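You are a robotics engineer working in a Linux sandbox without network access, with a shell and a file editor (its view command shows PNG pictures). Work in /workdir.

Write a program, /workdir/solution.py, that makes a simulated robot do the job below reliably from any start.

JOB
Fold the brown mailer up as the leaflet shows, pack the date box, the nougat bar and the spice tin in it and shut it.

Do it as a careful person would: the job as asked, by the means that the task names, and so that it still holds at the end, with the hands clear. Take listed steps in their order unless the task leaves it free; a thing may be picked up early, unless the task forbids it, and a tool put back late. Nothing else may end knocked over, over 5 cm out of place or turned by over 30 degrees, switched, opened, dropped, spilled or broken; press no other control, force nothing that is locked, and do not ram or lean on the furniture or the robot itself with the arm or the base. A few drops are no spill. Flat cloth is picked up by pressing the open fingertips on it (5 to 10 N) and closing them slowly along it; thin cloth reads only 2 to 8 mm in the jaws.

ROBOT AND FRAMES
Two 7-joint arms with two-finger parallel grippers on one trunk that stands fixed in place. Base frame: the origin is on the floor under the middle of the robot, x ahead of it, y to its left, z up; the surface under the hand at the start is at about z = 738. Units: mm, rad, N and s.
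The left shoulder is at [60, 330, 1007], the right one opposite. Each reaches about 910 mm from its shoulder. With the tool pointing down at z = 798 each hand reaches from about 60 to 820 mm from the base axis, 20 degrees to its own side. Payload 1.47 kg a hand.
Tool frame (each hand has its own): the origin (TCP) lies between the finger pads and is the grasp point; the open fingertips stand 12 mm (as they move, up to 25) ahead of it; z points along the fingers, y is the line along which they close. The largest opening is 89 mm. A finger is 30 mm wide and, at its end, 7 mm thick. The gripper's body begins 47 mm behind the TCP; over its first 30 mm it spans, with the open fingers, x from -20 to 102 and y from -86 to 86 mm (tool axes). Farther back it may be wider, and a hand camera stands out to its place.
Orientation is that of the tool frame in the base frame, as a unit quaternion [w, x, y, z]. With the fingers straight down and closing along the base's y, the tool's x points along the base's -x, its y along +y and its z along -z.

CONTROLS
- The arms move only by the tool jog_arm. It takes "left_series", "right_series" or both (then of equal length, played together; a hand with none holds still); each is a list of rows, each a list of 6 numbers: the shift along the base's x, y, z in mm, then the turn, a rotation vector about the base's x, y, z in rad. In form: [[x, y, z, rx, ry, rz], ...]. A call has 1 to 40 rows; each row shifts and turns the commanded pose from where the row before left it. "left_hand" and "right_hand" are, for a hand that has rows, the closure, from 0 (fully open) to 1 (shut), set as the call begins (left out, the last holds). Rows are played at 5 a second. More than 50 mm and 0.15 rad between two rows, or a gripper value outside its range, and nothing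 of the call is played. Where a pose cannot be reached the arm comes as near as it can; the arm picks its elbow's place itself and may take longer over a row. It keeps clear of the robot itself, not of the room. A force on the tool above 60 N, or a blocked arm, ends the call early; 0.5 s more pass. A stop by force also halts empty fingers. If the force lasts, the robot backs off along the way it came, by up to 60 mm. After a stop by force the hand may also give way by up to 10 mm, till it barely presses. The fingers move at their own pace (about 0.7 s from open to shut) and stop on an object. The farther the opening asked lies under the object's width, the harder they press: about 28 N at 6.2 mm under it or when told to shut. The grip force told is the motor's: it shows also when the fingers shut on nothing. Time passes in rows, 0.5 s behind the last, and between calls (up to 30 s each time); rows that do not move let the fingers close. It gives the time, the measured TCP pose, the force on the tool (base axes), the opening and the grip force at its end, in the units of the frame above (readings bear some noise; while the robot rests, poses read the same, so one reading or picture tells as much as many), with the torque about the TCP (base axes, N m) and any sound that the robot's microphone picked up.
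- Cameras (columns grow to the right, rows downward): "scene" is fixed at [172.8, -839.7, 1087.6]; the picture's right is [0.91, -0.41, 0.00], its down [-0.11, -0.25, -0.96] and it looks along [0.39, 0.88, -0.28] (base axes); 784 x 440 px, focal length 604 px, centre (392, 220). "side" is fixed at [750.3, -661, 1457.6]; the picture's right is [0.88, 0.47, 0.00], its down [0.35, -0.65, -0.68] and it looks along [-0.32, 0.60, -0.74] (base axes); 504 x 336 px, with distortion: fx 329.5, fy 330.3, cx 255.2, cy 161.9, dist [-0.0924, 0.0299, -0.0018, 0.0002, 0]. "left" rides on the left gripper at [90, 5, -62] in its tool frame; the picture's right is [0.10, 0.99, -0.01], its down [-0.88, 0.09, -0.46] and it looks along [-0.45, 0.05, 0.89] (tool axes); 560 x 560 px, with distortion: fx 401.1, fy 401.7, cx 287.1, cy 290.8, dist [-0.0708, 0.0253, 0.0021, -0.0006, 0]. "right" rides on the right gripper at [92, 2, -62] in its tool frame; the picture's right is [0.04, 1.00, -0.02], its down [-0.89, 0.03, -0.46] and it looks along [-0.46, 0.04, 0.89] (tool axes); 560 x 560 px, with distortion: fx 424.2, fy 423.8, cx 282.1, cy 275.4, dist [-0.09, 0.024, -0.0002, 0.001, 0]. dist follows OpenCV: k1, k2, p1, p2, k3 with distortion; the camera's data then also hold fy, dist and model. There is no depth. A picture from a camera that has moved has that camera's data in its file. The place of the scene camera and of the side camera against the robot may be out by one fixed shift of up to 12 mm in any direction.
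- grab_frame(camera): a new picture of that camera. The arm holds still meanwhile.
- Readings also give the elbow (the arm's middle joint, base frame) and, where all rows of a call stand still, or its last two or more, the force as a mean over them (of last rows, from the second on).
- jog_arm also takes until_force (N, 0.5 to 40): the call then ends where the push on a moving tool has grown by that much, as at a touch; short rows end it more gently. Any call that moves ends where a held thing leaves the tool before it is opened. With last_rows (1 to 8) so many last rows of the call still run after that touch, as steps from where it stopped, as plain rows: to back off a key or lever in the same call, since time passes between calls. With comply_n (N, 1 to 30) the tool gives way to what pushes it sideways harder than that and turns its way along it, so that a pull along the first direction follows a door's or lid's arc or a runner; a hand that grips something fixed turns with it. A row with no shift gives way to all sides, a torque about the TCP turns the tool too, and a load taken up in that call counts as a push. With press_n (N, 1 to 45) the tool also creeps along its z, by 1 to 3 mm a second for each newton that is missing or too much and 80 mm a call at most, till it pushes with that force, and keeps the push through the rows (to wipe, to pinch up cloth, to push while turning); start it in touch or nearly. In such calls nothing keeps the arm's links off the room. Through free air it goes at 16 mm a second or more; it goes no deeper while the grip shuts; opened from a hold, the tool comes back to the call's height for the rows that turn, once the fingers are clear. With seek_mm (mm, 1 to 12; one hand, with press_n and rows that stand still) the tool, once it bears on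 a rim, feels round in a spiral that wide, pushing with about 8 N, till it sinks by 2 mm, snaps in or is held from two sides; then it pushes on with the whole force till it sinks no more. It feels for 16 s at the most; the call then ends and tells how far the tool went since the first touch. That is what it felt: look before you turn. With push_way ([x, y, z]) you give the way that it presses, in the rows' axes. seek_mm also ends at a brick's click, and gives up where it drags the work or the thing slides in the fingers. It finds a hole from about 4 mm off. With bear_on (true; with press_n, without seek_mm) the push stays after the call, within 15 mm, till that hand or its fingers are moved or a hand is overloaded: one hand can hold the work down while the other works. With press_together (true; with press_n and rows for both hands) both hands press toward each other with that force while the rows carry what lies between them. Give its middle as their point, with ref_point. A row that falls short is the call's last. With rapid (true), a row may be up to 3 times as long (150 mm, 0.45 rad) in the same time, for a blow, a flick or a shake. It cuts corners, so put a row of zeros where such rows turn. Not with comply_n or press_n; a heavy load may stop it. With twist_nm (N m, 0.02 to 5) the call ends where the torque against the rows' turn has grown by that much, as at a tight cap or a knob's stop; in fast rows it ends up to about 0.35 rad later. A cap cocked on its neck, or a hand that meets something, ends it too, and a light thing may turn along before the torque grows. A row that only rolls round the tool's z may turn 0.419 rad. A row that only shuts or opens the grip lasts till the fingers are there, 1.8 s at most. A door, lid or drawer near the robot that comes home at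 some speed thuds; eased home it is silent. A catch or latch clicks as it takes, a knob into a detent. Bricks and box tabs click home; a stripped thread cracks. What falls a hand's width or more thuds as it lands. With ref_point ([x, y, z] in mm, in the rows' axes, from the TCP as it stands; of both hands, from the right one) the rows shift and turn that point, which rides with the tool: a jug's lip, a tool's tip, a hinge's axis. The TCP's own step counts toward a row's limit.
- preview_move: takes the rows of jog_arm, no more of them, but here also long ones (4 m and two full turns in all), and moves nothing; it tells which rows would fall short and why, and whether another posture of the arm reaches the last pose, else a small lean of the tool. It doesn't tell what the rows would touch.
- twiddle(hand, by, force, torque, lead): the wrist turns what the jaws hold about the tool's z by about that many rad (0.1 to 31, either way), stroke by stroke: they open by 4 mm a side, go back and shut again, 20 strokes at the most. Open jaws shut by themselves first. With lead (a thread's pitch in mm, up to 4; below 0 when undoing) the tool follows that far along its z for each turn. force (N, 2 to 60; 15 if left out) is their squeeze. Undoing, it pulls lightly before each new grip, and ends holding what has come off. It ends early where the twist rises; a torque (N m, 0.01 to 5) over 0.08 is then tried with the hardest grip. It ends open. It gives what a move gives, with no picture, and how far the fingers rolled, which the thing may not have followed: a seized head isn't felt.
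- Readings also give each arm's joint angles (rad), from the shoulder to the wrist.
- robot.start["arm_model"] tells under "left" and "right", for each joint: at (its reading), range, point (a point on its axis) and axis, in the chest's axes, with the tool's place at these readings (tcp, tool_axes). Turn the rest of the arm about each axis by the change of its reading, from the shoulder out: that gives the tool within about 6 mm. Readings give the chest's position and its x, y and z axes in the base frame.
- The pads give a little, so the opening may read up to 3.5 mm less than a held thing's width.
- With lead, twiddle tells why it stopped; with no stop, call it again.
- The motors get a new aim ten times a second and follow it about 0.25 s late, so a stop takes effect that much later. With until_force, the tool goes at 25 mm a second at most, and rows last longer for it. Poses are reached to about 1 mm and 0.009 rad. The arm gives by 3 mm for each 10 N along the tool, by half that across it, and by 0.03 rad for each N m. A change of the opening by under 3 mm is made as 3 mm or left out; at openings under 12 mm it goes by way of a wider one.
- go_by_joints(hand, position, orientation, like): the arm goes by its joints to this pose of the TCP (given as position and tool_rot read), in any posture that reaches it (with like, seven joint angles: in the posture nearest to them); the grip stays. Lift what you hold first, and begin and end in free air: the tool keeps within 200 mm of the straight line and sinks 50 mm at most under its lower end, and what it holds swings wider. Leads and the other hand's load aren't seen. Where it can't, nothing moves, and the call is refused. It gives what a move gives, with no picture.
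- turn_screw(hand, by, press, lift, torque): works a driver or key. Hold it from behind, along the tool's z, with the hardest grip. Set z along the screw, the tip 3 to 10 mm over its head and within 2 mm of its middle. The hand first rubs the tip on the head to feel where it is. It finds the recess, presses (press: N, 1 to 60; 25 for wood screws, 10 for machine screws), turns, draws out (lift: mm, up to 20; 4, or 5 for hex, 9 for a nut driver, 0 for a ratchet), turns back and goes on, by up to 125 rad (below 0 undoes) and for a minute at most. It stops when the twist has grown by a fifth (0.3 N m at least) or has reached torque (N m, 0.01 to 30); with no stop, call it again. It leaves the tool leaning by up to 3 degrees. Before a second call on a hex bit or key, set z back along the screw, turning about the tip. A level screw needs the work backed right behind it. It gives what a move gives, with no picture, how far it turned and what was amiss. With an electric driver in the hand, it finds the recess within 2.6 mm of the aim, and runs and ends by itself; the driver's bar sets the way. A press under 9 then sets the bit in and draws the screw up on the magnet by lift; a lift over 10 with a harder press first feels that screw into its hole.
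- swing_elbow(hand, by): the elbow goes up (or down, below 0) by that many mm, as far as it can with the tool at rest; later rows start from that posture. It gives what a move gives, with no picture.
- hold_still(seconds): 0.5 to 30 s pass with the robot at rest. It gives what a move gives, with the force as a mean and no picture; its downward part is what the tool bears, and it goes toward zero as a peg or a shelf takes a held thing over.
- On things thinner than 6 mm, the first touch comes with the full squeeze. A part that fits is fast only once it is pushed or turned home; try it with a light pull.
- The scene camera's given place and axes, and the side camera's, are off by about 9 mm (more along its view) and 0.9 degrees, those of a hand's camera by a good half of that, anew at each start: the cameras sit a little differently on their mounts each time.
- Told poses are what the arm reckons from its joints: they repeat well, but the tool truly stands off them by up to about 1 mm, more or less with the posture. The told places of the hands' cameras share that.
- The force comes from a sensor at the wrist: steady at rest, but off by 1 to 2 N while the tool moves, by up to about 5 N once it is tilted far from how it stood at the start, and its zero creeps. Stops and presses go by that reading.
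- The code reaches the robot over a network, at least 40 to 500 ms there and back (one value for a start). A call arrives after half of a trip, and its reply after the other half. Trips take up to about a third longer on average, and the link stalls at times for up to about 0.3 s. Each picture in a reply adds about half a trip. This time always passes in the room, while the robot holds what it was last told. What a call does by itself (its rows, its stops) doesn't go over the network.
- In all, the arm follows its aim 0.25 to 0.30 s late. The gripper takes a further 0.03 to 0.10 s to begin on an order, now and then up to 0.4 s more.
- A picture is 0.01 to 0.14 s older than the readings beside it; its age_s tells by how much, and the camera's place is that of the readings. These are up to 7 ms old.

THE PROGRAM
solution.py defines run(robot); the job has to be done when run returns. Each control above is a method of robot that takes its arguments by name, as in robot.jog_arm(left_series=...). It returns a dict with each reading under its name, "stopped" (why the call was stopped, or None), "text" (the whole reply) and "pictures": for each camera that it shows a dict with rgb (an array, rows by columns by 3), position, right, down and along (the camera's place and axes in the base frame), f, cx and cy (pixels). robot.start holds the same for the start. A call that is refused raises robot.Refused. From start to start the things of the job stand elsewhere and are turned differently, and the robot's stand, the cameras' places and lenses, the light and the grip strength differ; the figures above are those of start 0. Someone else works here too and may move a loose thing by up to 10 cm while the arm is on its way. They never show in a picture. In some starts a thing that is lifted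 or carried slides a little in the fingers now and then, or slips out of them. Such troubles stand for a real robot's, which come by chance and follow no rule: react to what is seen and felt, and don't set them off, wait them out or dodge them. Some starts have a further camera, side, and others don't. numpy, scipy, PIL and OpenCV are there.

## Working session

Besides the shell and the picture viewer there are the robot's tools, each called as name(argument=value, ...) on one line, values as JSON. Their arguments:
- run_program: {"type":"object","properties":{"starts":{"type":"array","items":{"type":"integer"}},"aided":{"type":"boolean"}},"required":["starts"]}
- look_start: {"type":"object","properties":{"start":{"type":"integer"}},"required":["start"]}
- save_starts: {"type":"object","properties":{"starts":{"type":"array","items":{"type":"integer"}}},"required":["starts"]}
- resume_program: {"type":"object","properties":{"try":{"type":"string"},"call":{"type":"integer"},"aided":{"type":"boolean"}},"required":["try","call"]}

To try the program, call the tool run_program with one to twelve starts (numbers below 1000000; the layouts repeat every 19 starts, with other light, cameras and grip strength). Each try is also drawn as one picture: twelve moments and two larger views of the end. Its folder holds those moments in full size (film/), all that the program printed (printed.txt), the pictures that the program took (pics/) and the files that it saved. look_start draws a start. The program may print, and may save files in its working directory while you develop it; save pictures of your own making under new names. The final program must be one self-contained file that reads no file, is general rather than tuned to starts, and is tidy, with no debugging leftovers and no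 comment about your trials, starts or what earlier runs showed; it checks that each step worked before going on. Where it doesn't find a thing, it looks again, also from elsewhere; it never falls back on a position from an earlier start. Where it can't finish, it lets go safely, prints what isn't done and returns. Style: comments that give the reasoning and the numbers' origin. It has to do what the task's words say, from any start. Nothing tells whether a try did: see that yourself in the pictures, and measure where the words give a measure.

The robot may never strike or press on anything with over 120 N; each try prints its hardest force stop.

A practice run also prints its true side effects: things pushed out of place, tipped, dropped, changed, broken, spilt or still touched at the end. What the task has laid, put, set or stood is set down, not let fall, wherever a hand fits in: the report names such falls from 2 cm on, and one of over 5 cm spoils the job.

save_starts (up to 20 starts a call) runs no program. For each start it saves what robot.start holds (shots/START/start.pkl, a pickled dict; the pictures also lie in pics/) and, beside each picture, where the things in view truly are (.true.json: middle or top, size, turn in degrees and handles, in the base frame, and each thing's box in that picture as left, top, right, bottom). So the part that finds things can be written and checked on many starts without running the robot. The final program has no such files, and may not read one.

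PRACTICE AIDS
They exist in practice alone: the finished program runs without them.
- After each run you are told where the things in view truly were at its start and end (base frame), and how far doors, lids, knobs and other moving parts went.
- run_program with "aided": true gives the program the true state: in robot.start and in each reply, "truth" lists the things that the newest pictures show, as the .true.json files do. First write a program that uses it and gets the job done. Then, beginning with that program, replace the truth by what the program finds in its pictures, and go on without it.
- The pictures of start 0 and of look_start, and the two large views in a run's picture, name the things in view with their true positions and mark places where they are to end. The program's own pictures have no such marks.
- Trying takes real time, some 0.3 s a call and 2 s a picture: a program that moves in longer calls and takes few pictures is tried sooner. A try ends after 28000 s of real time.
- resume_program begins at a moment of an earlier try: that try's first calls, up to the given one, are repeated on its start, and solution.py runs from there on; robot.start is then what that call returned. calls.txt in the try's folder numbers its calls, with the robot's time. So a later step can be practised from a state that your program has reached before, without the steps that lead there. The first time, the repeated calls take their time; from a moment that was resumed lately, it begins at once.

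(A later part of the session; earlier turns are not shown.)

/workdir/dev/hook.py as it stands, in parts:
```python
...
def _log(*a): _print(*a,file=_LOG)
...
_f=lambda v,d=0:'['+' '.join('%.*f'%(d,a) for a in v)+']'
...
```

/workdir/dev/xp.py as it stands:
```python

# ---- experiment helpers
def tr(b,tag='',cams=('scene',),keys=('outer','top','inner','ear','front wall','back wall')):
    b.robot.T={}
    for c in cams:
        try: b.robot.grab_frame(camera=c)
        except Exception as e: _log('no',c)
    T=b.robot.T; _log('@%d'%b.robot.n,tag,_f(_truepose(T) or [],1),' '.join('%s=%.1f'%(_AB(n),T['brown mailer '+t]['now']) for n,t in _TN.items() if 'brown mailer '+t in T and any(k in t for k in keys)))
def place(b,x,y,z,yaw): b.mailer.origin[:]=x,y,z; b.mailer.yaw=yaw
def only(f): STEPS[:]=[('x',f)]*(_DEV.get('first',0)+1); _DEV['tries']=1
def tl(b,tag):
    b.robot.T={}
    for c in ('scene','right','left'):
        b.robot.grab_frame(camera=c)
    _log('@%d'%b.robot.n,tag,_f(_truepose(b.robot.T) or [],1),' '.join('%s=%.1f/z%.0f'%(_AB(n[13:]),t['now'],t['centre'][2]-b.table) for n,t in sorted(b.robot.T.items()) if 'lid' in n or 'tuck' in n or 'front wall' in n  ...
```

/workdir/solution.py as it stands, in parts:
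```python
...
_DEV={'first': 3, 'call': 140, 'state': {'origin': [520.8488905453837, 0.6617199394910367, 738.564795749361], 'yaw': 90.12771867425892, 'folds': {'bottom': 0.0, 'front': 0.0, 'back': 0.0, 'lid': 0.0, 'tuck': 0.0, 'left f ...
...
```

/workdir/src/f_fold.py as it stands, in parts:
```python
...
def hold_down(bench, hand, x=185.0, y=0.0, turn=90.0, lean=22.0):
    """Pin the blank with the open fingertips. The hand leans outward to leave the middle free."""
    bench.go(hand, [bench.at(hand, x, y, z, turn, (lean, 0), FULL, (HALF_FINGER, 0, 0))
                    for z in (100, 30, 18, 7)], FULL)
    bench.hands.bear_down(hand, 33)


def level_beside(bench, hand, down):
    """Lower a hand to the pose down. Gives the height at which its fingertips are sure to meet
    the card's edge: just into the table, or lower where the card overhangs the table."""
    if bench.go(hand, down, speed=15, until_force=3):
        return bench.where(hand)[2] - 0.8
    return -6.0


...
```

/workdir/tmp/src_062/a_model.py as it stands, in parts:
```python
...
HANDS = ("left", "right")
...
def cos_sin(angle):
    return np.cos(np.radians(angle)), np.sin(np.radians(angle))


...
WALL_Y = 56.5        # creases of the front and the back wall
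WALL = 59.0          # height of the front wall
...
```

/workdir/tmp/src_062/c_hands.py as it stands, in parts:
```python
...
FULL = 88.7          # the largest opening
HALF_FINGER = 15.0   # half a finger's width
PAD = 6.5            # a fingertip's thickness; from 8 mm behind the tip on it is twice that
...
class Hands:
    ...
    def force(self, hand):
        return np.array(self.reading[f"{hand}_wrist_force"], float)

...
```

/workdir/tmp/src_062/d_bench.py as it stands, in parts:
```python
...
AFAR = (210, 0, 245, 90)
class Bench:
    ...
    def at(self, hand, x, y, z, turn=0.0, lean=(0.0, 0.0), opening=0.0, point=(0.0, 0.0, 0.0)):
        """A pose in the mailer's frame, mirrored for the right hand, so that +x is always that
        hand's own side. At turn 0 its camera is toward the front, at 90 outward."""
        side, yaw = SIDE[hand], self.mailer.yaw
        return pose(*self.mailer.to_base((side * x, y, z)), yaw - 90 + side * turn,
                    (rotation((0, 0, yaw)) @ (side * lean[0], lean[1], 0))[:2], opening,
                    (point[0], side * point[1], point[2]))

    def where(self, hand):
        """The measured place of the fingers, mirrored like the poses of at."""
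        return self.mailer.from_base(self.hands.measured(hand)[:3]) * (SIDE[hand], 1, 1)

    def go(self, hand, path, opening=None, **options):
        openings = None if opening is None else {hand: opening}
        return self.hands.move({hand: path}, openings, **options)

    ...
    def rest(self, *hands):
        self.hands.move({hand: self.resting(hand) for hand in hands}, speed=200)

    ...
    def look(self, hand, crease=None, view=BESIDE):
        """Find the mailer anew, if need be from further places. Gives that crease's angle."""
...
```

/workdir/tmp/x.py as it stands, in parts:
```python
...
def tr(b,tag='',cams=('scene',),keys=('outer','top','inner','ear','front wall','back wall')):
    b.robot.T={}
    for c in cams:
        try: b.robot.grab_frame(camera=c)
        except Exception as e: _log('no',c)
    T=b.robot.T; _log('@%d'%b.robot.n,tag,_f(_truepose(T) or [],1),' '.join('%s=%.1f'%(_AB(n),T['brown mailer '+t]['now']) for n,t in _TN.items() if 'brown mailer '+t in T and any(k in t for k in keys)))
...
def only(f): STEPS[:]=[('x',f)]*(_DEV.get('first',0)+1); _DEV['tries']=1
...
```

```bash
cd /workdir && grep -v -E "/look|/rest|/lift|let_go|ease_off" $(ls -d runs/* | tail -1)/log.txt | cut -c1-150
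```

```text
== 3 x (try 0) call 140 t261
@143 look [520.8 0.3 738.6 90.1] err[0.4 -0.6 -0.2] sh[0.79 0.79] 
 144 hold_down:1101 t273 L[49.8 0.2 12.7]F[0.0 0.2 0.0]w88.8/0 
 145 hold_down:1103/bear_down t275 L[51.0 4.2 7.4]F[-3.7 0.5 26.3]w90.1/1.5 
@147 look [520.5 0.2 738.6 90.1] err[0.1 -0.8 -0.2] sh[0.57 0.57 0.57 0.57] 
 148 x:1824 t281 L[51.2 3.9 7.1]F[-3.2 0.1 31.4]w90.4/1.9 R[17.3 -79.7 10.6]F[-0.3 0.3 0.5]w88.4/0 
 149 level_beside:1109 t283 L[51.2 3.9 7.1]F[-3.0 0.1 31.5]w90.4/1.7 R[17.2 -79.6 2.9]F[0.0 0.7 1.0]w88.4/0.1 stopped in row 5 (right hand): touch
low -0.5363458169609203
@150 pre [520.4 1.0 90.2] F=0.0
 151 x:1832 t285 L[51.2 3.9 7.1]F[-3.2 -0.3 31.3]w90.4/2.2 R[18.4 -74.5 3.0]F[-1.0 0.0 2.4]w88.8/0.9 
@152 lean [4.  0.1] at [ -18.6 -118.8   -0. ] [520.4 1.0 90.2] F=0.0
 153 x:1832 t286 L[51.2 3.9 7.1]F[-2.9 -0.1 31.2]w90.4/1.3 R[18.4 -71.5 3.0]F[-0.4 -1.9 3.3]w88.8/1.7 
@154 lean [3.8 0.1] at [-1.860e+01 -1.157e+02  1.000e-01] [520.4 1.0 90.2] F=0.0
 155 x:1832 t288 L[51.3 3.9 7.1]F[-2.9 0.0 31.9]w90.4/1.8 R[18.3 -69.7 2.6]F[1.1 -5.8 2.6]w88.8/0.3 
@156 lean [3.6 0. ] at [-1.85e+01 -1.14e+02 -1.00e-01] [520.4 1.0 90.2] F=0.0
 157 x:1832 t290 L[51.8 4.8 6.9]F[-2.1 1.9 32.3]w90.8/2.8 R[17.3 -67.6 2.6]F[0.3 -8.4 1.8]w88.8/1.4 
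@158 lean [ 3.4 -0. ] at [ -17.3 -111.9   -0. ] [518.2 1.4 89.4] F=0.0
 159 x:1832 t291 L[52.4 5.7 6.2]F[-1.2 2.6 32.9]w91.1/3 R[16.1 -65.4 2.3]F[-0.4 -10.0 3.0]w89.1/1.2 
@160 lean [ 3.2 -0. ] at [ -16.  -109.7   -0.2] [515.8 1.6 88.7] F=-0.0
 161 x:1832 t293 L[52.8 6.3 5.8]F[-1.4 2.7 32.9]w91.7/3.4 R[16.0 -64.4 2.6]F[-0.4 -9.3 0.7]w89.1/1 
@162 lean [ 3.6 -0. ] at [-1.570e+01 -1.087e+02 -1.000e-01] [514.6 1.6 88.4] F=0.0
 163 x:1832 t294 L[53.1 6.0 5.6]F[-1.1 2.6 32.8]w91.7/3.4 R[15.7 -64.3 4.9]F[-0.5 -9.0 -0.3]w89.1/0.6 
@164 lean [3.6 0.1] at [ -15.4 -108.5    2.1] [514.6 1.6 88.4] F=2.3
 165 x:1832 t296 L[53.2 6.1 5.6]F[-1.2 2.9 33.4]w91.7/3.3 R[16.1 -64.3 7.0]F[-0.4 -9.4 -0.3]w89.1/1.2 
@166 lean [3.6 0.1] at [ -15.8 -108.5    4.2] [514.4 1.6 88.4] F=4.4
 167 x:1832 t298 L[53.2 6.3 5.6]F[-1.2 3.0 33.0]w91.7/3.4 R[15.6 -63.3 10.3]F[-0.0 -9.7 0.0]w89.1/1.2 
@168 lean [ 3.5 -0.1] at [ -15.3 -107.6    7.6] [514.4 1.6 88.4] F=7.5
 169 x:1832 t299 L[53.2 6.3 5.6]F[-1.0 3.4 33.2]w91.7/3.5 R[15.6 -63.1 11.9]F[-0.2 -9.7 -0.8]w89.1/1.4 
@170 lean [3.6 0.1] at [ -15.3 -107.3    9.1] [514.0 1.6 88.2] F=8.9
 171 x:1832 t301 L[53.2 6.4 5.6]F[-1.1 3.5 33.2]w91.7/3.7 R[15.6 -62.7 13.9]F[-0.4 -10.5 -0.9]w89.1/1.2 
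@172 lean [3.6 0.1] at [ -15.3 -106.9   11.1] [513.8 1.6 88.2] F=11.0
 173 x:1832 t303 L[53.1 7.0 5.9]F[-1.0 3.3 32.7]w91.7/3.3 R[18.1 -55.5 17.3]F[-0.6 0.2 0.3]w88.4/0.1 
@174 lean [4.2 0.2] at [-18.3 -99.7  14.2] [513.6 1.6 88.4] F=0.1
 175 x:1832 t304 L[53.1 7.0 5.8]F[-1.0 3.2 32.9]w91.7/3.3 R[18.5 -53.4 22.4]F[-0.4 -0.3 0.0]w88.4/0.1 
@176 lean [4.1 0.2] at [-18.7 -97.6  19.4] [513.6 1.6 88.4] F=0.1
 177 x:1832 t306 L[53.2 6.9 5.8]F[-0.8 3.4 33.0]w91.7/3.5 R[18.4 -50.5 26.2]F[0.0 0.1 0.6]w88.4/0.2 
@178 lean [4.2 0.2] at [-18.6 -94.7  23.1] [513.6 1.6 88.4] F=0.1
## The mailer is folded, packed and shut.
## end t306 real 72 cpu 1
```

```bash
cd /workdir && cat > tmp/x1.py <<'E'
def x(b):
    _DEV['fd']=1
    hand='right'
    b.rest(*HANDS)
    b.look(hand, view=AFAR)
    hold_down(b,'left',x=64)
    b.look(hand,'front')
    def finger(y, z, roll=0, turn=85):
        return b.at(hand, -33, y, z, turn, (roll,0), point=(-HALF_FINGER, -PAD, 0))
    b.go(hand, [finger(-125, z) for z in (120, 30, 8)], 0)
    low = level_beside(b, hand, finger(-124, -5))
    _log('low',low)
    into=10
    def arc(a,roll=0,turn=85):
        c,s=cos_sin(a)
        return finger(into - WALL_Y - WALL * c, low - c * into / 4 + 54 * s,roll,turn)
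    tr(b,'pre',keys=('front wall',))
    for p in [np.linspace(finger(-119, low), arc(0), 4), arc(3),arc(6,6),arc(9,13),arc(9,13,91),arc(9,13,97)]+[arc(a,13,97) for a in (12,15,18,22,30)]:
        b.go(hand,p)
        tr(b,'at %s'%(_f(b.where(hand),1)),keys=('front wall',))
only(x)
E
cat dev/xp.py tmp/x1.py > tmp/x.py; dev/mk first=3 run=066_start38 extra=tmp/x.py
```

```text
resume at call 140
```

resume_program(try="066_start38", call=140, aided=true)

```text
start 38: the program ran to its end; ended at 303 s after 32 calls; force stops 0; side effects: parcel is still touched; picture: runs/070_start38/film.png
truly, at the start (base frame, mm): brown mailer middle [526.0, -83.0, 740.0], turned 13.0 degrees; date box middle [646.0, 200.0, 747.0], turned -87.0 degrees; brown mailer inside top [525.0, -79.0, 741.0], turned 13.0 degrees; nougat bar middle [544.0, -395.0, 747.0], turned -104.0 degrees; spice tin middle [423.0, -280.0, 748.0], turned 29.0 degrees; brown mailer lid middle [488.0, 82.0, 740.0], turned to -0.0 degrees (shut 90.0, open 0.0); brown mailer back wall middle [507.0, 0.0, 740.0], turned to -0.0 degrees (shut 90.0, open 0.0); brown mailer left lid wing middle [390.0, 60.0, 740.0], turned to 0.0 degrees (shut 90.0, open 0.0); brown mailer left back ear middle [398.0, -26.0, 740.0], turned to 0.0 degrees (shut 90.0, open 0.0); brown mailer tuck flap middle [470.0, 160.0, 740.0], turned to -0.0 degrees (shut 90.0, open 0.0); brown mailer right lid wing middle [586.0, 105.0, 740.0], turned to 0.0 degrees (shut 90.0, open 0.0); brown mailer right back ear middle [617.0, 24.0, 740.0], turned to 0.0 degrees (shut 90.0, open 0.0); brown mailer left outer wall middle [409.0, -110.0, 740.0], turned to -0.0 degrees (shut 90.0, open 0.0); brown mailer left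 wall top middle [378.0, -117.0, 740.0], turned to -0.0 degrees (shut 90.0, open 0.0); brown mailer left inner wall middle [347.0, -124.0, 740.0], turned to 0.0 degrees (shut 90.0, open 0.0); brown mailer right outer wall middle [643.0, -56.0, 740.0], turned to -0.0 degrees (shut 90.0, open 0.0)
truly, at the end (base frame, mm): brown mailer middle [517.0, 1.0, 740.0], turned 89.0 degrees; date box middle [697.0, 262.0, 747.0], turned -45.0 degrees; brown mailer inside top [513.0, 1.0, 741.0], turned 89.0 degrees; nougat bar middle [544.0, -395.0, 747.0], turned -104.0 degrees; spice tin middle [411.0, -309.0, 748.0], turned 31.0 degrees; brown mailer front wall middle [603.0, 1.0, 740.0], turned to 0.0 degrees (shut 90.0, open 0.0); brown mailer right outer wall middle [519.0, 121.0, 740.0], turned to 0.0 degrees (shut 90.0, open 0.0); brown mailer right wall top middle [519.0, 154.0, 740.0], turned to 0.0 degrees (shut 90.0, open 0.0); brown mailer right back ear middle [434.0, 115.0, 740.0], turned to 0.0 degrees (shut 90.0, open 0.0); brown mailer back wall middle [432.0, 2.0, 740.0], turned to 0.0 degrees (shut 90.0, open 0.0); brown mailer right front ear middle [603.0, 113.0, 740.0], turned to 0.7 degrees (shut 90.0, open 0.0); brown mailer right inner wall middle [519.0, 186.0, 740.0], turned to -0.0 degrees (shut 90.0, open 0.0); brown mailer left front ear middle [601.0, -112.0, 740.0], turned to 0.3 degrees (shut 90.0, open 0.0); brown mailer right lid wing middle [348.0, 104.0, 740.0], turned to 0.0 degrees (shut 90.0, open 0.0); brown mailer left outer wall middle [516.0, -119.0, 740.0], turned to 0.1 degrees (shut 90.0, open 0.0); brown mailer lid middle [348.0, 3.0, 740.0], turned to -0.0 degrees (shut 90.0, open 0.0)
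truly, parts that move: brown mailer lid turns from 90 (shut) to 0 (open) degrees: -0 at the start, -0 to -0 on the way, -0 at the end; brown mailer back wall turns from 90 (shut) to 0 (open) degrees: -0 at the start, -0 to -0 on the way, 0 at the end; brown mailer left lid wing turns from 90 (shut) to 0 (open) degrees: 0 at the start, 0 to 0 on the way, 0 at the end; brown mailer left back ear turns from 90 (shut) to 0 (open) degrees: 0 at the start, 0 to 0 on the way, 0 at the end; brown mailer tuck flap turns from 90 (shut) to 0 (open) degrees: -0 at the start, -0 to -0 on the way, -0 at the end; brown mailer right lid wing turns from 90 (shut) to 0 (open) degrees: 0 at the start, 0 to 0 on the way, 0 at the end; brown mailer right back ear turns from 90 (shut) to 0 (open) degrees: 0 at the start, 0 to 0 on the way, 0 at the end; brown mailer left outer wall turns from 90 (shut) to 0 (open) degrees: -0 at the start, -0 to 0.1 on the way, 0.1 at the end
The mailer is folded, packed and shut.
```

```bash
cd /workdir && grep -v -E "/look|/rest|/lift|let_go|ease_off" $(ls -d runs/* | tail -1)/log.txt | cut -c1-150
```

```text
== 3 x (try 0) call 140 t261
@143 look [520.8 0.3 738.6 90.1] err[0.4 -0.6 -0.2] sh[0.79 0.79] 
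 144 hold_down:1101 t273 L[49.8 0.2 12.7]F[0.0 0.2 0.0]w88.8/0 
 145 hold_down:1103/bear_down t275 L[51.0 4.2 7.4]F[-3.7 0.5 26.3]w90.1/1.5 
@147 look [520.5 0.2 738.6 90.1] err[0.1 -0.8 -0.2] sh[0.57 0.57 0.57 0.57] 
 148 x:1824 t281 L[51.2 3.9 7.1]F[-3.1 0.1 31.3]w90.4/1.9 R[17.8 -131.9 7.2]F[-0.4 0.3 0.4]w0.0/16 
 149 level_beside:1109 t283 L[51.2 3.9 7.1]F[-3.2 0.2 31.5]w90.4/2 R[18.3 -131.9 -0.2]F[-0.3 0.3 0.6]w0.0/16 stopped in row 5 (right hand): touch
low -0.9085834678187894
@150 pre [520.4 1.0 90.2] F=0.0
 151 x:1833 t285 L[51.7 4.9 6.8]F[-2.6 1.3 30.5]w90.8/2.3 R[16.9 -118.1 -0.0]F[-0.0 -8.3 1.2]w0.0/16 
@152 at [-31.3 -110.4 -0.1] [517.6 1.4 89.6] F=0.0
 153 x:1833 t287 L[51.8 4.8 6.7]F[-2.1 2.4 33.3]w90.8/2.9 R[16.9 -118.1 1.1]F[0.4 -8.4 0.3]w0.0/16 
@154 at [-31.3 -110.4 1.0] [517.6 1.4 89.6] F=1.2
 155 x:1833 t288 L[51.9 4.9 6.6]F[-2.8 1.6 33.1]w90.8/2.5 R[19.6 -113.4 3.1]F[0.1 -0.8 3.2]w0.0/15 
@156 at [-33.9 -105.6 4.5] [517.4 1.4 89.6] F=-0.0
 157 x:1833 t290 L[52.0 4.9 6.5]F[-2.5 1.6 32.6]w90.8/2.2 R[18.3 -113.3 4.1]F[-1.4 -1.1 3.7]w0.0/16 
@158 at [-32.3 -105.4 7.2] [517.4 1.4 89.6] F=-0.0
 159 x:1833 t292 L[52.0 4.8 6.5]F[-2.4 1.6 32.4]w90.8/2.5 R[17.5 -111.9 4.2]F[-1.1 -1.3 4.5]w0.0/16 
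@160 at [-32.2 -105.6 7.5] [517.4 1.4 89.6] F=-0.0
 161 x:1833 t293 L[52.0 4.8 6.5]F[-2.2 1.8 32.8]w91.1/3 R[16.9 -110.3 4.3]F[-2.2 -0.5 4.4]w0.0/16 
@162 at [-32.2 -105.6 7.7] [517.4 1.4 89.6] F=-0.0
 163 x:1833 t295 L[52.0 4.8 6.5]F[-2.6 1.7 32.3]w91.1/2.9 R[17.1 -108.8 5.0]F[-1.1 -1.0 1.7]w0.0/16 
@164 at [-32.3 -104.1 8.4] [517.4 1.4 89.6] F=-0.0
 165 x:1833 t298 L[52.0 4.8 6.4]F[-2.4 1.6 32.7]w91.1/3 R[17.4 -108.5 6.6]F[-0.2 0.4 0.5]w0.0/16 
@166 at [-32.7 -103.8 10.1] [517.4 1.4 89.6] F=0.0
 167 x:1833 t299 L[52.1 4.8 6.4]F[-2.6 1.3 32.2]w91.1/3.4 R[17.2 -108.2 9.4]F[-0.3 0.5 0.2]w0.0/16 
@168 at [-32.5 -103.5 12.9] [517.4 1.4 89.6] F=0.0
 169 x:1833 t301 L[52.1 4.8 6.4]F[-2.5 1.4 32.0]w91.1/2.7 R[17.5 -105.6 13.0]F[-0.2 0.4 0.4]w0.0/15 
@170 at [-32.8 -100.9 16.5] [517.4 1.4 89.6] F=0.0
 171 x:1833 t302 L[52.1 4.9 6.4]F[-2.6 1.2 32.0]w91.1/3.1 R[16.9 -102.9 19.8]F[-0.6 0.3 0.6]w0.0/16 
@172 at [-32.2 -98.2 23.3] [517.4 1.4 89.6] F=0.0
## The mailer is folded, packed and shut.
## end t302 real 61 cpu 1
```

```bash
cd /workdir
cat > tmp/x1.py <<'E'
def x(b):
    _DEV['fd']=1
    hand='right'
    b.rest(*HANDS)
    b.look(hand, view=AFAR)
    hold_down(b,'left',x=64)
    for x0 in (0,-18):
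        b.look(hand,'front')
        def finger(y, z):
            return b.at(hand, x0, y, z, 90, point=(0, -PAD, 0))
        b.go(hand, [finger(-125, z) for z in (120, 30, 8)], 0)
        low = level_beside(b, hand, finger(-124, -5))
        def arc(into,a):
            c,s=cos_sin(a)
            return finger(into - WALL_Y - WALL * c, low - c * into / 4 + 54 * s)
        if x0==0:
            for into in range(0,27,3):
                b.go(hand,arc(into,0))
                tr(b,'into %d at %s'%(into,_f(b.where(hand),1)),keys=('front wall',))
                if b.where(hand)[2]>1.5: break
        else:
            b.go(hand,[arc(i,0) for i in (0,4,8)])
            for a in (3,6,9,12,15,18,22,26,30,35,40,50,60):
                b.go(hand,arc(8-min(a,15)/10,a))
                tr(b,'a %d at %s'%(a,_f(b.where(hand),1)),keys=('front wall',))
                if a>8 and abs(b.hands.force(hand)[0])<1.5: break
        b.go(hand,[finger(-105, 42), finger(-122, 40), finger(-125, 90)])
        b.rest(hand)
only(x)
E
cat dev/xp.py tmp/x1.py > tmp/x.py; dev/mk first=3 run=066_start38 extra=tmp/x.py
```

```text
resume at call 140
```

resume_program(try="066_start38", call=140, aided=true)

```text
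start 38: the program ran to its end; ended at 328 s after 44 calls; force stops 0; side effects: parcel is still touched; picture: runs/071_start38/film.png
truly, at the start (base frame, mm): brown mailer middle [526.0, -83.0, 740.0], turned 13.0 degrees; date box middle [646.0, 200.0, 747.0], turned -87.0 degrees; brown mailer inside top [525.0, -79.0, 741.0], turned 13.0 degrees; nougat bar middle [544.0, -395.0, 747.0], turned -104.0 degrees; spice tin middle [423.0, -280.0, 748.0], turned 29.0 degrees; brown mailer lid middle [488.0, 82.0, 740.0], turned to -0.0 degrees (shut 90.0, open 0.0); brown mailer back wall middle [507.0, 0.0, 740.0], turned to -0.0 degrees (shut 90.0, open 0.0); brown mailer left lid wing middle [390.0, 60.0, 740.0], turned to 0.0 degrees (shut 90.0, open 0.0); brown mailer left back ear middle [398.0, -26.0, 740.0], turned to 0.0 degrees (shut 90.0, open 0.0); brown mailer tuck flap middle [470.0, 160.0, 740.0], turned to -0.0 degrees (shut 90.0, open 0.0); brown mailer right lid wing middle [586.0, 105.0, 740.0], turned to 0.0 degrees (shut 90.0, open 0.0); brown mailer right back ear middle [617.0, 24.0, 740.0], turned to 0.0 degrees (shut 90.0, open 0.0); brown mailer left outer wall middle [409.0, -110.0, 740.0], turned to -0.0 degrees (shut 90.0, open 0.0); brown mailer left wall top middle [378.0, -117.0, 740.0], turned to -0.0 degrees (shut 90.0, open 0.0); brown mailer left inner wall middle [347.0, -124.0, 740.0], turned to 0.0 degrees (shut 90.0, open 0.0); brown mailer right outer wall middle [643.0, -56.0, 740.0], turned to -0.0 degrees (shut 90.0, open 0.0)
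truly, at the end (base frame, mm): brown mailer middle [509.0, 2.0, 740.0], turned 86.0 degrees; date box middle [697.0, 262.0, 747.0], turned -45.0 degrees; brown mailer inside top [505.0, 2.0, 741.0], turned 86.0 degrees; nougat bar middle [544.0, -395.0, 747.0], turned -104.0 degrees; spice tin middle [411.0, -309.0, 748.0], turned 31.0 degrees; brown mailer right outer wall middle [518.0, 122.0, 740.0], turned to 0.0 degrees (shut 90.0, open 0.0); brown mailer right wall top middle [520.0, 154.0, 740.0], turned to 0.0 degrees (shut 90.0, open 0.0); brown mailer right back ear middle [434.0, 120.0, 740.0], turned to 0.0 degrees (shut 90.0, open 0.0); brown mailer back wall middle [424.0, 8.0, 740.0], turned to 0.0 degrees (shut 90.0, open 0.0); brown mailer right front ear middle [601.0, 108.0, 740.0], turned to 0.0 degrees (shut 90.0, open 0.0); brown mailer front wall middle [594.0, -4.0, 740.0], turned to 0.2 degrees (shut 90.0, open 0.0); brown mailer right inner wall middle [523.0, 186.0, 740.0], turned to -0.0 degrees (shut 90.0, open 0.0); brown mailer right lid wing middle [347.0, 115.0, 740.0], turned to 0.0 degrees (shut 90.0, open 0.0); brown mailer left outer wall middle [500.0, -118.0, 740.0], turned to 0.1 degrees (shut 90.0, open 0.0); brown mailer lid middle [340.0, 15.0, 740.0], turned to -0.0 degrees (shut 90.0, open 0.0); brown mailer left inner wall middle [495.0, -182.0, 740.0], turned to 0.0 degrees (shut 90.0, open 0.0)
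truly, parts that move: brown mailer lid turns from 90 (shut) to 0 (open) degrees: -0 at the start, -0 to -0 on the way, -0 at the end; brown mailer back wall turns from 90 (shut) to 0 (open) degrees: -0 at the start, -0 to -0 on the way, 0 at the end; brown mailer left lid wing turns from 90 (shut) to 0 (open) degrees: 0 at the start, 0 to 0 on the way, 0 at the end; brown mailer left back ear turns from 90 (shut) to 0 (open) degrees: 0 at the start, 0 to 0 on the way, 0 at the end; brown mailer tuck flap turns from 90 (shut) to 0 (open) degrees: -0 at the start, -0 to -0 on the way, -0 at the end; brown mailer right lid wing turns from 90 (shut) to 0 (open) degrees: 0 at the start, 0 to 0 on the way, 0 at the end; brown mailer right back ear turns from 90 (shut) to 0 (open) degrees: 0 at the start, 0 to 0 on the way, 0 at the end; brown mailer left outer wall turns from 90 (shut) to 0 (open) degrees: -0 at the start, -0 to 0.1 on the way, 0.1 at the end
The mailer is folded, packed and shut.
```

```bash
cd /workdir && cat > dev/xl <<'E'
#!/bin/bash
# compact log of the last experiment: right hand only
grep -v -E "/look|/rest|/lift|let_go|ease_off" $(ls -d runs/* | tail -1)/log.txt | sed -E 's/^ *([0-9]+) [^ ]+ t[0-9]+ L\[[^]]*\](F\[[^]]*\])[^ ]* R\[[^]]*\]/\1 L\2 R/; s/w[0-9.]+\/[0-9.]+//' | awk '/^@/{print p, $0; p=""; next} {if(p)print p; p=$0} END{print p}' | cut -c1-${1:-150}
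E
chmod +x dev/xl; dev/xl
```

```text
== 3 x (try 0) call 140 t261 @143 look [520.8 0.3 738.6 90.1] err[0.4 -0.6 -0.2] sh[0.79 0.79] 
 144 hold_down:1101 t273 L[50.7 -0.1 12.6]F[0.0 0.3 0.1] 
 145 hold_down:1103/bear_down t275 L[51.2 4.0 7.5]F[-3.5 0.6 26.4]  @147 look [520.7 0.2 738.6 90.0] err[0.3 -0.8 -0.2] sh[0.57 0.57 0.57 0.57] 
148 LF[-2.9 0.2 31.5] RF[-0.5 0.4 0.4] 
149 LF[-3.2 0.0 31.4] RF[-0.4 0.0 0.7] stopped in row 5 (right hand): touch
150 LF[-3.1 -0.2 31.3] RF[0.5 0.1 3.4]  @151 into 0 at [-0.2 -116.8 -0.5] [520.4 1.0 90.2] F=0.0
152 LF[-3.0 0.0 31.2] RF[-0.0 -1.1 3.8]  @153 into 3 at [0.1 -115.9 -0.5] [520.4 1.0 90.2] F=0.0
154 LF[-3.0 0.3 31.7] RF[0.3 -3.6 3.6]  @155 into 6 at [0.5 -114.2 -0.4] [520.4 1.0 90.2] F=0.0
156 LF[-2.7 0.3 31.5] RF[-0.3 -5.8 3.4]  @157 into 9 at [1.2 -113.1 -0.4] [519.6 1.0 89.8] F=0.0
158 LF[-1.9 1.2 32.3] RF[0.3 -7.6 3.6]  @159 into 12 at [1.6 -111.4 -0.3] [517.8 1.4 89.4] F=0.0
160 LF[-1.1 1.3 31.9] RF[-0.5 -9.0 4.5]  @161 into 15 at [2.7 -109.7 -0.3] [516.4 1.6 88.4] F=-0.0
162 LF[-0.2 3.3 32.8] RF[-1.1 -10.4 4.6]  @163 into 18 at [3.0 -108.1 -0.2] [514.4 2.0 87.8] F=-0.0
164 LF[0.3 4.3 33.5] RF[-1.3 -12.2 5.8]  @165 into 21 at [3.4 -106.8 -0.5] [513.6 1.8 87.7] F=-0.0
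166 LF[0.6 5.6 33.7] RF[-1.7 -13.0 5.7]  @167 into 24 at [4.7 -104.2 -0.4] [511.0 2.0 86.9] F=-0.0
168 LF[-0.6 4.3 33.9] RF[-0.3 0.4 0.1]  @171 look [509.9 1.5 738.6 85.9] err[0.3 -0.5 0.0] sh[0.57 0.57 0.57 0.57] 
172 LF[-1.3 3.8 33.1] RF[-0.5 0.2 0.2] 
173 LF[-1.2 3.7 33.1] RF[0.2 0.5 0.5] stopped in row 5 (right hand): touch
174 LF[-1.2 4.1 33.0] RF[1.5 -9.1 1.0] 
175 LF[-1.0 4.5 33.7] RF[1.3 -8.2 -0.1]  @176 a 3 at [-16.9 -113.1 1.6] [509.2 2.0 85.7] F=2.0
177 LF[-0.9 4.6 33.6] RF[1.7 -8.6 -0.4]  @178 a 6 at [-16.8 -112.8 4.0] [509.0 1.8 85.7] F=4.2
179 LF[-1.0 4.5 33.5] RF[1.3 -8.1 -0.9]  @180 a 9 at [-16.2 -112.5 6.9] [509.0 1.8 85.7] F=0.2
181 LF[-0.9 4.3 33.3] RF[-0.3 0.6 0.4]  @182 a 12 at [-17.6 -107.1 8.3] [509.0 1.8 85.7] F=0.2
183 LF[-1.1 4.3 33.3] RF[-0.1 0.4 0.6] 
## The mailer is folded, packed and shut.
## end t328 real 96 cpu 1
```

```bash
cd /workdir && cat > tmp/x1.py <<'E'
def x(b):
    _DEV['fd']=1
    hand='right'
    b.rest(*HANDS)
    b.look(hand, view=AFAR)
    hold_down(b,'left',x=64)
    for trial in (0,1):
        b.look(hand,'front')
        def finger(y, z, x0=-18):
            return b.at(hand, x0, y, z, 90, point=(0, -PAD, 0))
        def arc(into,a,x0=-18):
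            c,s=cos_sin(a)
            return finger(into - WALL_Y - WALL * c, low - c * into / 4 + 54 * s,x0)
        if trial==0:
            b.go(hand, [finger(-125, z,28) for z in (120, 30, 8)], 0)
            low = level_beside(b, hand, finger(-124, -5,28))
            b.go(hand,[arc(i,0,28) for i in (0,4,9)])
            for x0 in (36,44,52,44,36,28):
                b.go(hand,arc(9,0,x0),speed=20)
                _log('@ edge x0 %d at %s'%(x0,_f(b.where(hand),1)))
            b.go(hand,[finger(-124,0,28),finger(-124,10,28),finger(-100,10,28),finger(-100,-1,28)],speed=40)
            for x0 in (36,44,52,44,36,28):
                b.go(hand,finger(-100,-1,x0),speed=20)
                _log('@ top x0 %d at %s'%(x0,_f(b.where(hand),1)))
        else:
            b.go(hand, [finger(-125, z) for z in (120, 30, 8)], 0)
            b.go(hand,[arc(i,0) for i in (0,5,10,15,20)])
            for a in (3,6,9,12,15,18,22,26,30,40,50,60):
                b.go(hand,arc(np.interp(a,[20,60],[20,8]),a))
                tr(b,'a %d at %s'%(a,_f(b.where(hand),1)),keys=('front wall',))
                if a>8 and abs(b.hands.force(hand)[0])<1.5: break
        b.go(hand,[finger(-105, 42), finger(-122, 40), finger(-125, 90)])
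        b.rest(hand)
only(x)
E
cat dev/xp.py tmp/x1.py > tmp/x.py; dev/mk first=3 run=066_start38 extra=tmp/x.py
```

```text
resume at call 140
```

resume_program(try="066_start38", call=140, aided=true)

```text
start 38: the program ran to its end; ended at 331 s after 37 calls; force stops 0; side effects: parcel is still touched; picture: runs/072_start38/film.png
truly, at the start (base frame, mm): brown mailer middle [526.0, -83.0, 740.0], turned 13.0 degrees; date box middle [646.0, 200.0, 747.0], turned -87.0 degrees; brown mailer inside top [525.0, -79.0, 741.0], turned 13.0 degrees; nougat bar middle [544.0, -395.0, 747.0], turned -104.0 degrees; spice tin middle [423.0, -280.0, 748.0], turned 29.0 degrees; brown mailer lid middle [488.0, 82.0, 740.0], turned to -0.0 degrees (shut 90.0, open 0.0); brown mailer back wall middle [507.0, 0.0, 740.0], turned to -0.0 degrees (shut 90.0, open 0.0); brown mailer left lid wing middle [390.0, 60.0, 740.0], turned to 0.0 degrees (shut 90.0, open 0.0); brown mailer left back ear middle [398.0, -26.0, 740.0], turned to 0.0 degrees (shut 90.0, open 0.0); brown mailer tuck flap middle [470.0, 160.0, 740.0], turned to -0.0 degrees (shut 90.0, open 0.0); brown mailer right lid wing middle [586.0, 105.0, 740.0], turned to 0.0 degrees (shut 90.0, open 0.0); brown mailer right back ear middle [617.0, 24.0, 740.0], turned to 0.0 degrees (shut 90.0, open 0.0); brown mailer left outer wall middle [409.0, -110.0, 740.0], turned to -0.0 degrees (shut 90.0, open 0.0); brown mailer left wall top middle [378.0, -117.0, 740.0], turned to -0.0 degrees (shut 90.0, open 0.0); brown mailer left inner wall middle [347.0, -124.0, 740.0], turned to 0.0 degrees (shut 90.0, open 0.0); brown mailer right outer wall middle [643.0, -56.0, 740.0],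 turned to -0.0 degrees (shut 90.0, open 0.0)
truly, at the end (base frame, mm): brown mailer middle [508.0, 2.0, 740.0], turned 85.0 degrees; date box middle [697.0, 262.0, 747.0], turned -45.0 degrees; brown mailer inside top [504.0, 2.0, 741.0], turned 85.0 degrees; nougat bar middle [544.0, -395.0, 747.0], turned -104.0 degrees; spice tin middle [411.0, -309.0, 748.0], turned 31.0 degrees; brown mailer right outer wall middle [517.0, 122.0, 740.0], turned to 0.0 degrees (shut 90.0, open 0.0); brown mailer right wall top middle [520.0, 154.0, 740.0], turned to 0.0 degrees (shut 90.0, open 0.0); brown mailer right back ear middle [433.0, 121.0, 740.0], turned to 0.0 degrees (shut 90.0, open 0.0); brown mailer right front ear middle [600.0, 107.0, 740.0], turned to 0.0 degrees (shut 90.0, open 0.0); brown mailer front wall middle [592.0, -5.0, 740.0], turned to 0.0 degrees (shut 90.0, open 0.0); brown mailer back wall middle [422.0, 9.0, 740.0], turned to 0.0 degrees (shut 90.0, open 0.0); brown mailer right inner wall middle [522.0, 186.0, 740.0], turned to -0.0 degrees (shut 90.0, open 0.0); brown mailer right lid wing middle [346.0, 116.0, 740.0], turned to 0.0 degrees (shut 90.0, open 0.0); brown mailer left outer wall middle [498.0, -118.0, 740.0], turned to 0.1 degrees (shut 90.0, open 0.0); brown mailer lid middle [339.0, 15.0, 740.0], turned to -0.0 degrees (shut 90.0, open 0.0); brown mailer left inner wall middle [493.0, -182.0, 740.0], turned to 0.0 degrees (shut 90.0, open 0.0)
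truly, parts that move: brown mailer lid turns from 90 (shut) to 0 (open) degrees: -0 at the start, -0 to -0 on the way, -0 at the end; brown mailer back wall turns from 90 (shut) to 0 (open) degrees: -0 at the start, -0 to -0 on the way, 0 at the end; brown mailer left lid wing turns from 90 (shut) to 0 (open) degrees: 0 at the start, 0 to 0 on the way, 0 at the end; brown mailer left back ear turns from 90 (shut) to 0 (open) degrees: 0 at the start, 0 to 0 on the way, 0 at the end; brown mailer tuck flap turns from 90 (shut) to 0 (open) degrees: -0 at the start, -0 to -0 on the way, -0 at the end; brown mailer right lid wing turns from 90 (shut) to 0 (open) degrees: 0 at the start, 0 to 0 on the way, 0 at the end; brown mailer right back ear turns from 90 (shut) to 0 (open) degrees: 0 at the start, 0 to 0 on the way, 0 at the end; brown mailer left outer wall turns from 90 (shut) to 0 (open) degrees: -0 at the start, -0 to 0.1 on the way, 0.1 at the end
The mailer is folded, packed and shut.
```

```bash
cd /workdir && dev/xl
```

```text
== 3 x (try 0) call 140 t261 @143 look [520.7 0.3 738.6 90.1] err[0.3 -0.6 -0.2] sh[0.79 0.79] 
 144 hold_down:1101 t273 L[50.3 -0.3 12.8]F[-0.4 0.2 0.3] 
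 145 hold_down:1103/bear_down t275 L[50.8 4.3 7.6]F[-3.9 1.1 26.6]  @147 look [520.4 0.2 738.6 90.1] err[-0.0 -0.8 -0.2] sh[0.57 0.57 0.57 0.57] 
148 LF[-3.8 0.4 30.3] RF[-0.0 -0.2 0.7] 
149 LF[-3.8 0.4 30.0] RF[-0.2 -0.1 0.6] stopped in row 5 (right hand): touch
150 LF[-2.4 1.5 30.7] RF[0.7 -4.9 1.9] 
151 LF[-2.0 2.1 31.6] RF[1.8 -4.2 2.2]  @ edge x0 36 at [35.5 -109.3 -0.4]
152 LF[-1.2 1.7 31.5] RF[0.8 -3.1 1.7]  @ edge x0 44 at [43.1 -109.2 -0.6]
153 LF[-1.3 1.6 32.1] RF[0.8 -2.5 2.1]  @ edge x0 52 at [51.2 -109.0 -0.4]
154 LF[-1.2 1.3 31.5] RF[-1.7 -2.1 2.8]  @ edge x0 44 at [45.2 -109.3 -0.4]
155 LF[-1.2 1.4 31.7] RF[-2.1 -2.3 3.5]  @ edge x0 36 at [38.2 -109.3 -0.3]
156 LF[-1.2 1.6 31.7] RF[-2.1 -3.4 3.1]  @ edge x0 28 at [29.6 -109.7 -0.4]
157 LF[-1.2 1.5 31.1] RF[-0.6 1.2 5.0] 
158 LF[-1.2 1.5 31.2] RF[1.5 0.7 5.3]  @ top x0 36 at [33.6 -101.1 2.7]
159 LF[-1.3 1.2 31.3] RF[1.0 -0.2 5.0]  @ top x0 44 at [41.7 -101.5 2.5]
160 LF[-1.1 1.5 31.5] RF[1.2 0.9 4.2]  @ top x0 52 at [49.5 -101.2 2.7]
161 LF[-1.3 1.4 31.4] RF[-1.8 0.4 5.7]  @ top x0 44 at [44.7 -101.7 2.6]
162 LF[-1.3 1.0 31.3] RF[-2.0 0.5 5.6]  @ top x0 36 at [36.1 -101.7 2.6]
163 LF[-1.2 1.3 31.5] RF[-1.7 0.4 5.0]  @ top x0 28 at [28.8 -101.6 2.4]
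164 LF[-1.1 1.3 31.2] RF[-0.1 0.5 0.3]  @167 look [516.8 1.2 738.6 88.1] err[0.4 -0.4 -0.3] sh[0.58 0.58 0.58 0.58] 
168 LF[-0.9 1.5 31.9] RF[-0.4 -0.0 0.9] 
169 LF[0.0 5.1 32.7] RF[-1.6 -13.7 3.0] 
170 LF[0.2 5.9 35.0] RF[-1.2 -13.6 0.4]  @171 a 3 at [-14.3 -105.8 -0.4] [508.6 1.8 85.9] F=0.2
172 LF[0.2 5.9 34.5] RF[-1.7 -13.2 0.1]  @173 a 6 at [-13.9 -105.6 2.5] [508.2 1.8 85.7] F=3.1
174 LF[-0.4 5.3 33.7] RF[-0.3 0.3 1.8]  @175 a 9 at [-18.4 -95.2 2.7] [507.4 2.4 85.3] F=-0.0
176 LF[0.0 5.3 33.7] RF[-0.1 0.2 0.7] 
## The mailer is folded, packed and shut.
## end t330 real 105 cpu 1
```

```bash
cd /workdir && sed -n '/^ 169/,/^ 174/p' runs/072_start38/log.txt | cut -c1-150; cat > tmp/x1.py <<'E'
def x(b):
    _DEV['fd']=1
    hand='right'
    b.rest(*HANDS)
    b.look(hand, view=AFAR)
    hold_down(b,'left',x=64)
    b.look(hand,'front')
    def finger(y, z):
        return b.at(hand, -20, y, z, 90, (0,-4), FULL, (0, FULL/2, 0))
    def arc(into,a):
        c,s=cos_sin(a)
        return finger(into - WALL_Y - WALL * c, low - c * into / 4 + 54 * s)
    b.go(hand, [b.at(hand, 30, -80, 140, 90)]+[finger(-125, z) for z in (100, 30, 8)], FULL)
    low = level_beside(b, hand, finger(-124, -5))
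    b.go(hand,[arc(i,0) for i in (0,5,10,15,20)])
    for a in (3,6,9,12,15,18,22,26,30,40,50,60):
        b.go(hand,arc(np.interp(a,[20,60],[20,8]),a))
        tr(b,'a %d at %s'%(a,_f(b.where(hand),1)),keys=('front wall',))
        if a>8 and abs(b.hands.force(hand)[0])<1.5: break
only(x)
E
cat dev/xp.py tmp/x1.py > tmp/x.py; dev/mk first=3 run=066_start38 extra=tmp/x.py
```

```text
 169 x:1841 t320 L[52.2 5.8 5.1]F[0.0 5.1 32.7]w91.7/2.9 R[14.5 -112.8 -0.3]F[-1.6 -13.7 3.0]w0.0/12 
 170 x:1843 t321 L[52.2 5.9 5.0]F[0.2 5.9 35.0]w91.7/2.8 R[14.3 -112.3 -0.2]F[-1.2 -13.6 0.4]w0.0/12 
@171 a 3 at [-14.3 -105.8 -0.4] [508.6 1.8 85.9] F=0.2
 172 x:1843 t323 L[52.1 5.8 5.0]F[0.2 5.9 34.5]w91.7/2.4 R[13.8 -112.0 2.7]F[-1.7 -13.2 0.1]w0.0/11 
@173 a 6 at [-13.9 -105.6 2.5] [508.2 1.8 85.7] F=3.1
 174 x:1843 t324 L[51.9 5.9 4.8]F[-0.4 5.3 33.7]w91.7/2.4 R[18.4 -101.7 2.7]F[-0.3 0.3 1.8]w0.0/15 
resume at call 140
```

resume_program(try="066_start38", call=140, aided=true)

```text
start 38: the program ran to its end; ended at 299 s after 26 calls; force stops 0; side effects: parcel is still touched; picture: runs/073_start38/film.png
truly, at the start (base frame, mm): brown mailer middle [526.0, -83.0, 740.0], turned 13.0 degrees; date box middle [646.0, 200.0, 747.0], turned -87.0 degrees; brown mailer inside top [525.0, -79.0, 741.0], turned 13.0 degrees; nougat bar middle [544.0, -395.0, 747.0], turned -104.0 degrees; spice tin middle [423.0, -280.0, 748.0], turned 29.0 degrees; brown mailer lid middle [488.0, 82.0, 740.0], turned to -0.0 degrees (shut 90.0, open 0.0); brown mailer back wall middle [507.0, 0.0, 740.0], turned to -0.0 degrees (shut 90.0, open 0.0); brown mailer left lid wing middle [390.0, 60.0, 740.0], turned to 0.0 degrees (shut 90.0, open 0.0); brown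 mailer left back ear middle [398.0, -26.0, 740.0], turned to 0.0 degrees (shut 90.0, open 0.0); brown mailer tuck flap middle [470.0, 160.0, 740.0], turned to -0.0 degrees (shut 90.0, open 0.0); brown mailer right lid wing middle [586.0, 105.0, 740.0], turned to 0.0 degrees (shut 90.0, open 0.0); brown mailer right back ear middle [617.0, 24.0, 740.0], turned to 0.0 degrees (shut 90.0, open 0.0); brown mailer left outer wall middle [409.0, -110.0, 740.0], turned to -0.0 degrees (shut 90.0, open 0.0); brown mailer left wall top middle [378.0, -117.0, 740.0], turned to -0.0 degrees (shut 90.0, open 0.0); brown mailer left inner wall middle [347.0, -124.0, 740.0], turned to 0.0 degrees (shut 90.0, open 0.0); brown mailer right outer wall middle [643.0, -56.0, 740.0], turned to -0.0 degrees (shut 90.0, open 0.0)
truly, at the end (base frame, mm): brown mailer middle [509.0, 2.0, 740.0], turned 87.0 degrees; date box middle [697.0, 262.0, 747.0], turned -45.0 degrees; brown mailer inside top [505.0, 2.0, 741.0], turned 87.0 degrees; nougat bar middle [544.0, -395.0, 747.0], turned -104.0 degrees; spice tin middle [411.0, -309.0, 748.0], turned 31.0 degrees; brown mailer front wall middle [594.0, -2.0, 741.0], turned to 2.5 degrees (shut 90.0, open 0.0); brown mailer right outer wall middle [515.0, 122.0, 740.0], turned to 0.0 degrees (shut 90.0, open 0.0); brown mailer right wall top middle [516.0, 154.0, 740.0], turned to 0.0 degrees (shut 90.0, open 0.0); brown mailer right front ear middle [598.0, 110.0, 741.0], turned to 0.0 degrees (shut 90.0, open 0.0); brown mailer right back ear middle [430.0, 118.0, 740.0], turned to 0.0 degrees (shut 90.0, open 0.0); brown mailer back wall middle [424.0, 6.0, 740.0], turned to 0.0 degrees (shut 90.0, open 0.0); brown mailer right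 inner wall middle [517.0, 186.0, 740.0], turned to -0.0 degrees (shut 90.0, open 0.0); brown mailer left front ear middle [588.0, -114.0, 741.0], turned to 0.0 degrees (shut 90.0, open 0.0); brown mailer left outer wall middle [504.0, -118.0, 740.0], turned to 0.2 degrees (shut 90.0, open 0.0); brown mailer right lid wing middle [343.0, 110.0, 740.0], turned to 0.0 degrees (shut 90.0, open 0.0); brown mailer lid middle [340.0, 9.0, 740.0], turned to -0.0 degrees (shut 90.0, open 0.0)
truly, parts that move: brown mailer lid turns from 90 (shut) to 0 (open) degrees: -0 at the start, -0 to -0 on the way, -0 at the end; brown mailer back wall turns from 90 (shut) to 0 (open) degrees: -0 at the start, -0 to -0 on the way, 0 at the end; brown mailer left lid wing turns from 90 (shut) to 0 (open) degrees: 0 at the start, 0 to 0 on the way, 0 at the end; brown mailer left back ear turns from 90 (shut) to 0 (open) degrees: 0 at the start, 0 to 0 on the way, 0 at the end; brown mailer tuck flap turns from 90 (shut) to 0 (open) degrees: -0 at the start, -0 to -0 on the way, -0 at the end; brown mailer right lid wing turns from 90 (shut) to 0 (open) degrees: 0 at the start, 0 to 0 on the way, 0 at the end; brown mailer right back ear turns from 90 (shut) to 0 (open) degrees: 0 at the start, 0 to 0 on the way, 0 at the end; brown mailer left outer wall turns from 90 (shut) to 0 (open) degrees: -0 at the start, -0 to 0.2 on the way, 0.2 at the end
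The mailer is folded, packed and shut.
```

```bash
cd /workdir && dev/xl
```

```text
== 3 x (try 0) call 140 t261 @143 look [520.8 0.3 738.6 90.1] err[0.4 -0.6 -0.2] sh[0.79 0.79] 
 144 hold_down:1101 t273 L[50.7 -0.1 12.6]F[0.0 0.3 0.1] 
 145 hold_down:1103/bear_down t275 L[51.2 4.0 7.5]F[-3.5 0.6 26.4]  @147 look [520.7 0.2 738.6 90.0] err[0.3 -0.8 -0.2] sh[0.57 0.57 0.57 0.57] 
148 LF[-3.3 0.0 31.2] RF[-0.2 0.3 0.7] 
149 LF[-3.1 -0.1 31.5] RF[-0.3 0.8 1.1] stopped in row 5 (right hand): touch
150 LF[-0.5 5.2 33.2] RF[-0.7 -13.0 2.3] 
151 LF[-0.1 5.5 33.5] RF[-1.0 -13.1 -0.2]  @152 a 3 at [-15.8 -104.3 1.3] [509.8 2.0 87.6] F=1.5
153 LF[-0.1 5.7 33.4] RF[-1.2 -12.7 -0.4]  @154 a 6 at [-15.7 -103.9 3.8] [509.8 2.0 87.6] F=3.9
155 LF[-0.7 5.3 34.3] RF[-0.8 -12.8 -0.1]  @156 a 9 at [-15.8 -103.6 6.2] [509.8 2.0 87.6] F=6.2
157 LF[-0.9 5.4 34.3] RF[-0.6 -12.9 -0.3]  @158 a 12 at [-15.4 -102.9 9.6] [509.6 2.0 87.8] F=9.6
159 LF[-0.8 5.4 34.1] RF[-1.1 -13.7 0.1]  @160 a 15 at [-15.5 -102.1 12.0] [509.2 1.8 87.5] F=12.4
161 LF[-1.0 5.4 33.5] RF[-1.2 -12.7 -0.4]  @162 a 18 at [-15.4 -101.5 14.9] [509.2 1.8 87.5] F=14.8
163 LF[-0.6 5.5 34.1] RF[-1.1 -11.6 -0.3]  @164 a 22 at [-15.5 -100.2 18.1] [509.2 1.8 87.5] F=17.8
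165 LF[-0.5 5.4 34.0] RF[-0.2 -0.2 0.4]  @166 a 26 at [-20.2 -92.6 19.3] [509.2 1.8 87.5] F=2.5
## The mailer is folded, packed and shut.
## end t298 real 49 cpu 1
```

```bash
cd /workdir
cat > tmp/x1.py <<'E'
def x(b):
    _DEV['fd']=1
    hand='right'
    b.rest(*HANDS)
    b.look(hand, view=AFAR)
    hold_down(b,'left',x=64)
    b.look(hand,'front')
    def finger(y, z, roll=0, turn=87):
        return b.at(hand, -35, y, z, turn, (roll,-4), FULL, (-HALF_FINGER, FULL/2, 0))
    def arc(into,a,roll=0,turn=87):
        c,s=cos_sin(a)
        return finger(into - WALL_Y - WALL * c, low - c * into / 4 + 54 * s,roll,turn)
    b.go(hand, [b.at(hand, 30, -80, 140, 90)]+[finger(-125, z) for z in (100, 30, 8)], FULL)
    low = level_beside(b, hand, finger(-124, -5))
    I=12
    b.go(hand,[arc(i,0) for i in (0,4,8,I)])
    for a,r,t in [(3,0,87),(6,5,87),(9,10,87),(9,10,91),(9,10,94)]+[(a,10,94) for a in (12,15,18,22,26,30,40,50,60)]:
        b.go(hand,arc(I,a,r,t))
        tr(b,'a %d r %d t %d at %s'%(a,r,t,_f(b.where(hand),1)),keys=('front wall',))
        if a>8 and np.linalg.norm(b.hands.force(hand)[:2])<1.5: break
only(x)
E
cat dev/xp.py tmp/x1.py > tmp/x.py; dev/mk first=3 run=066_start38 extra=tmp/x.py
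```

```text
resume at call 140
```

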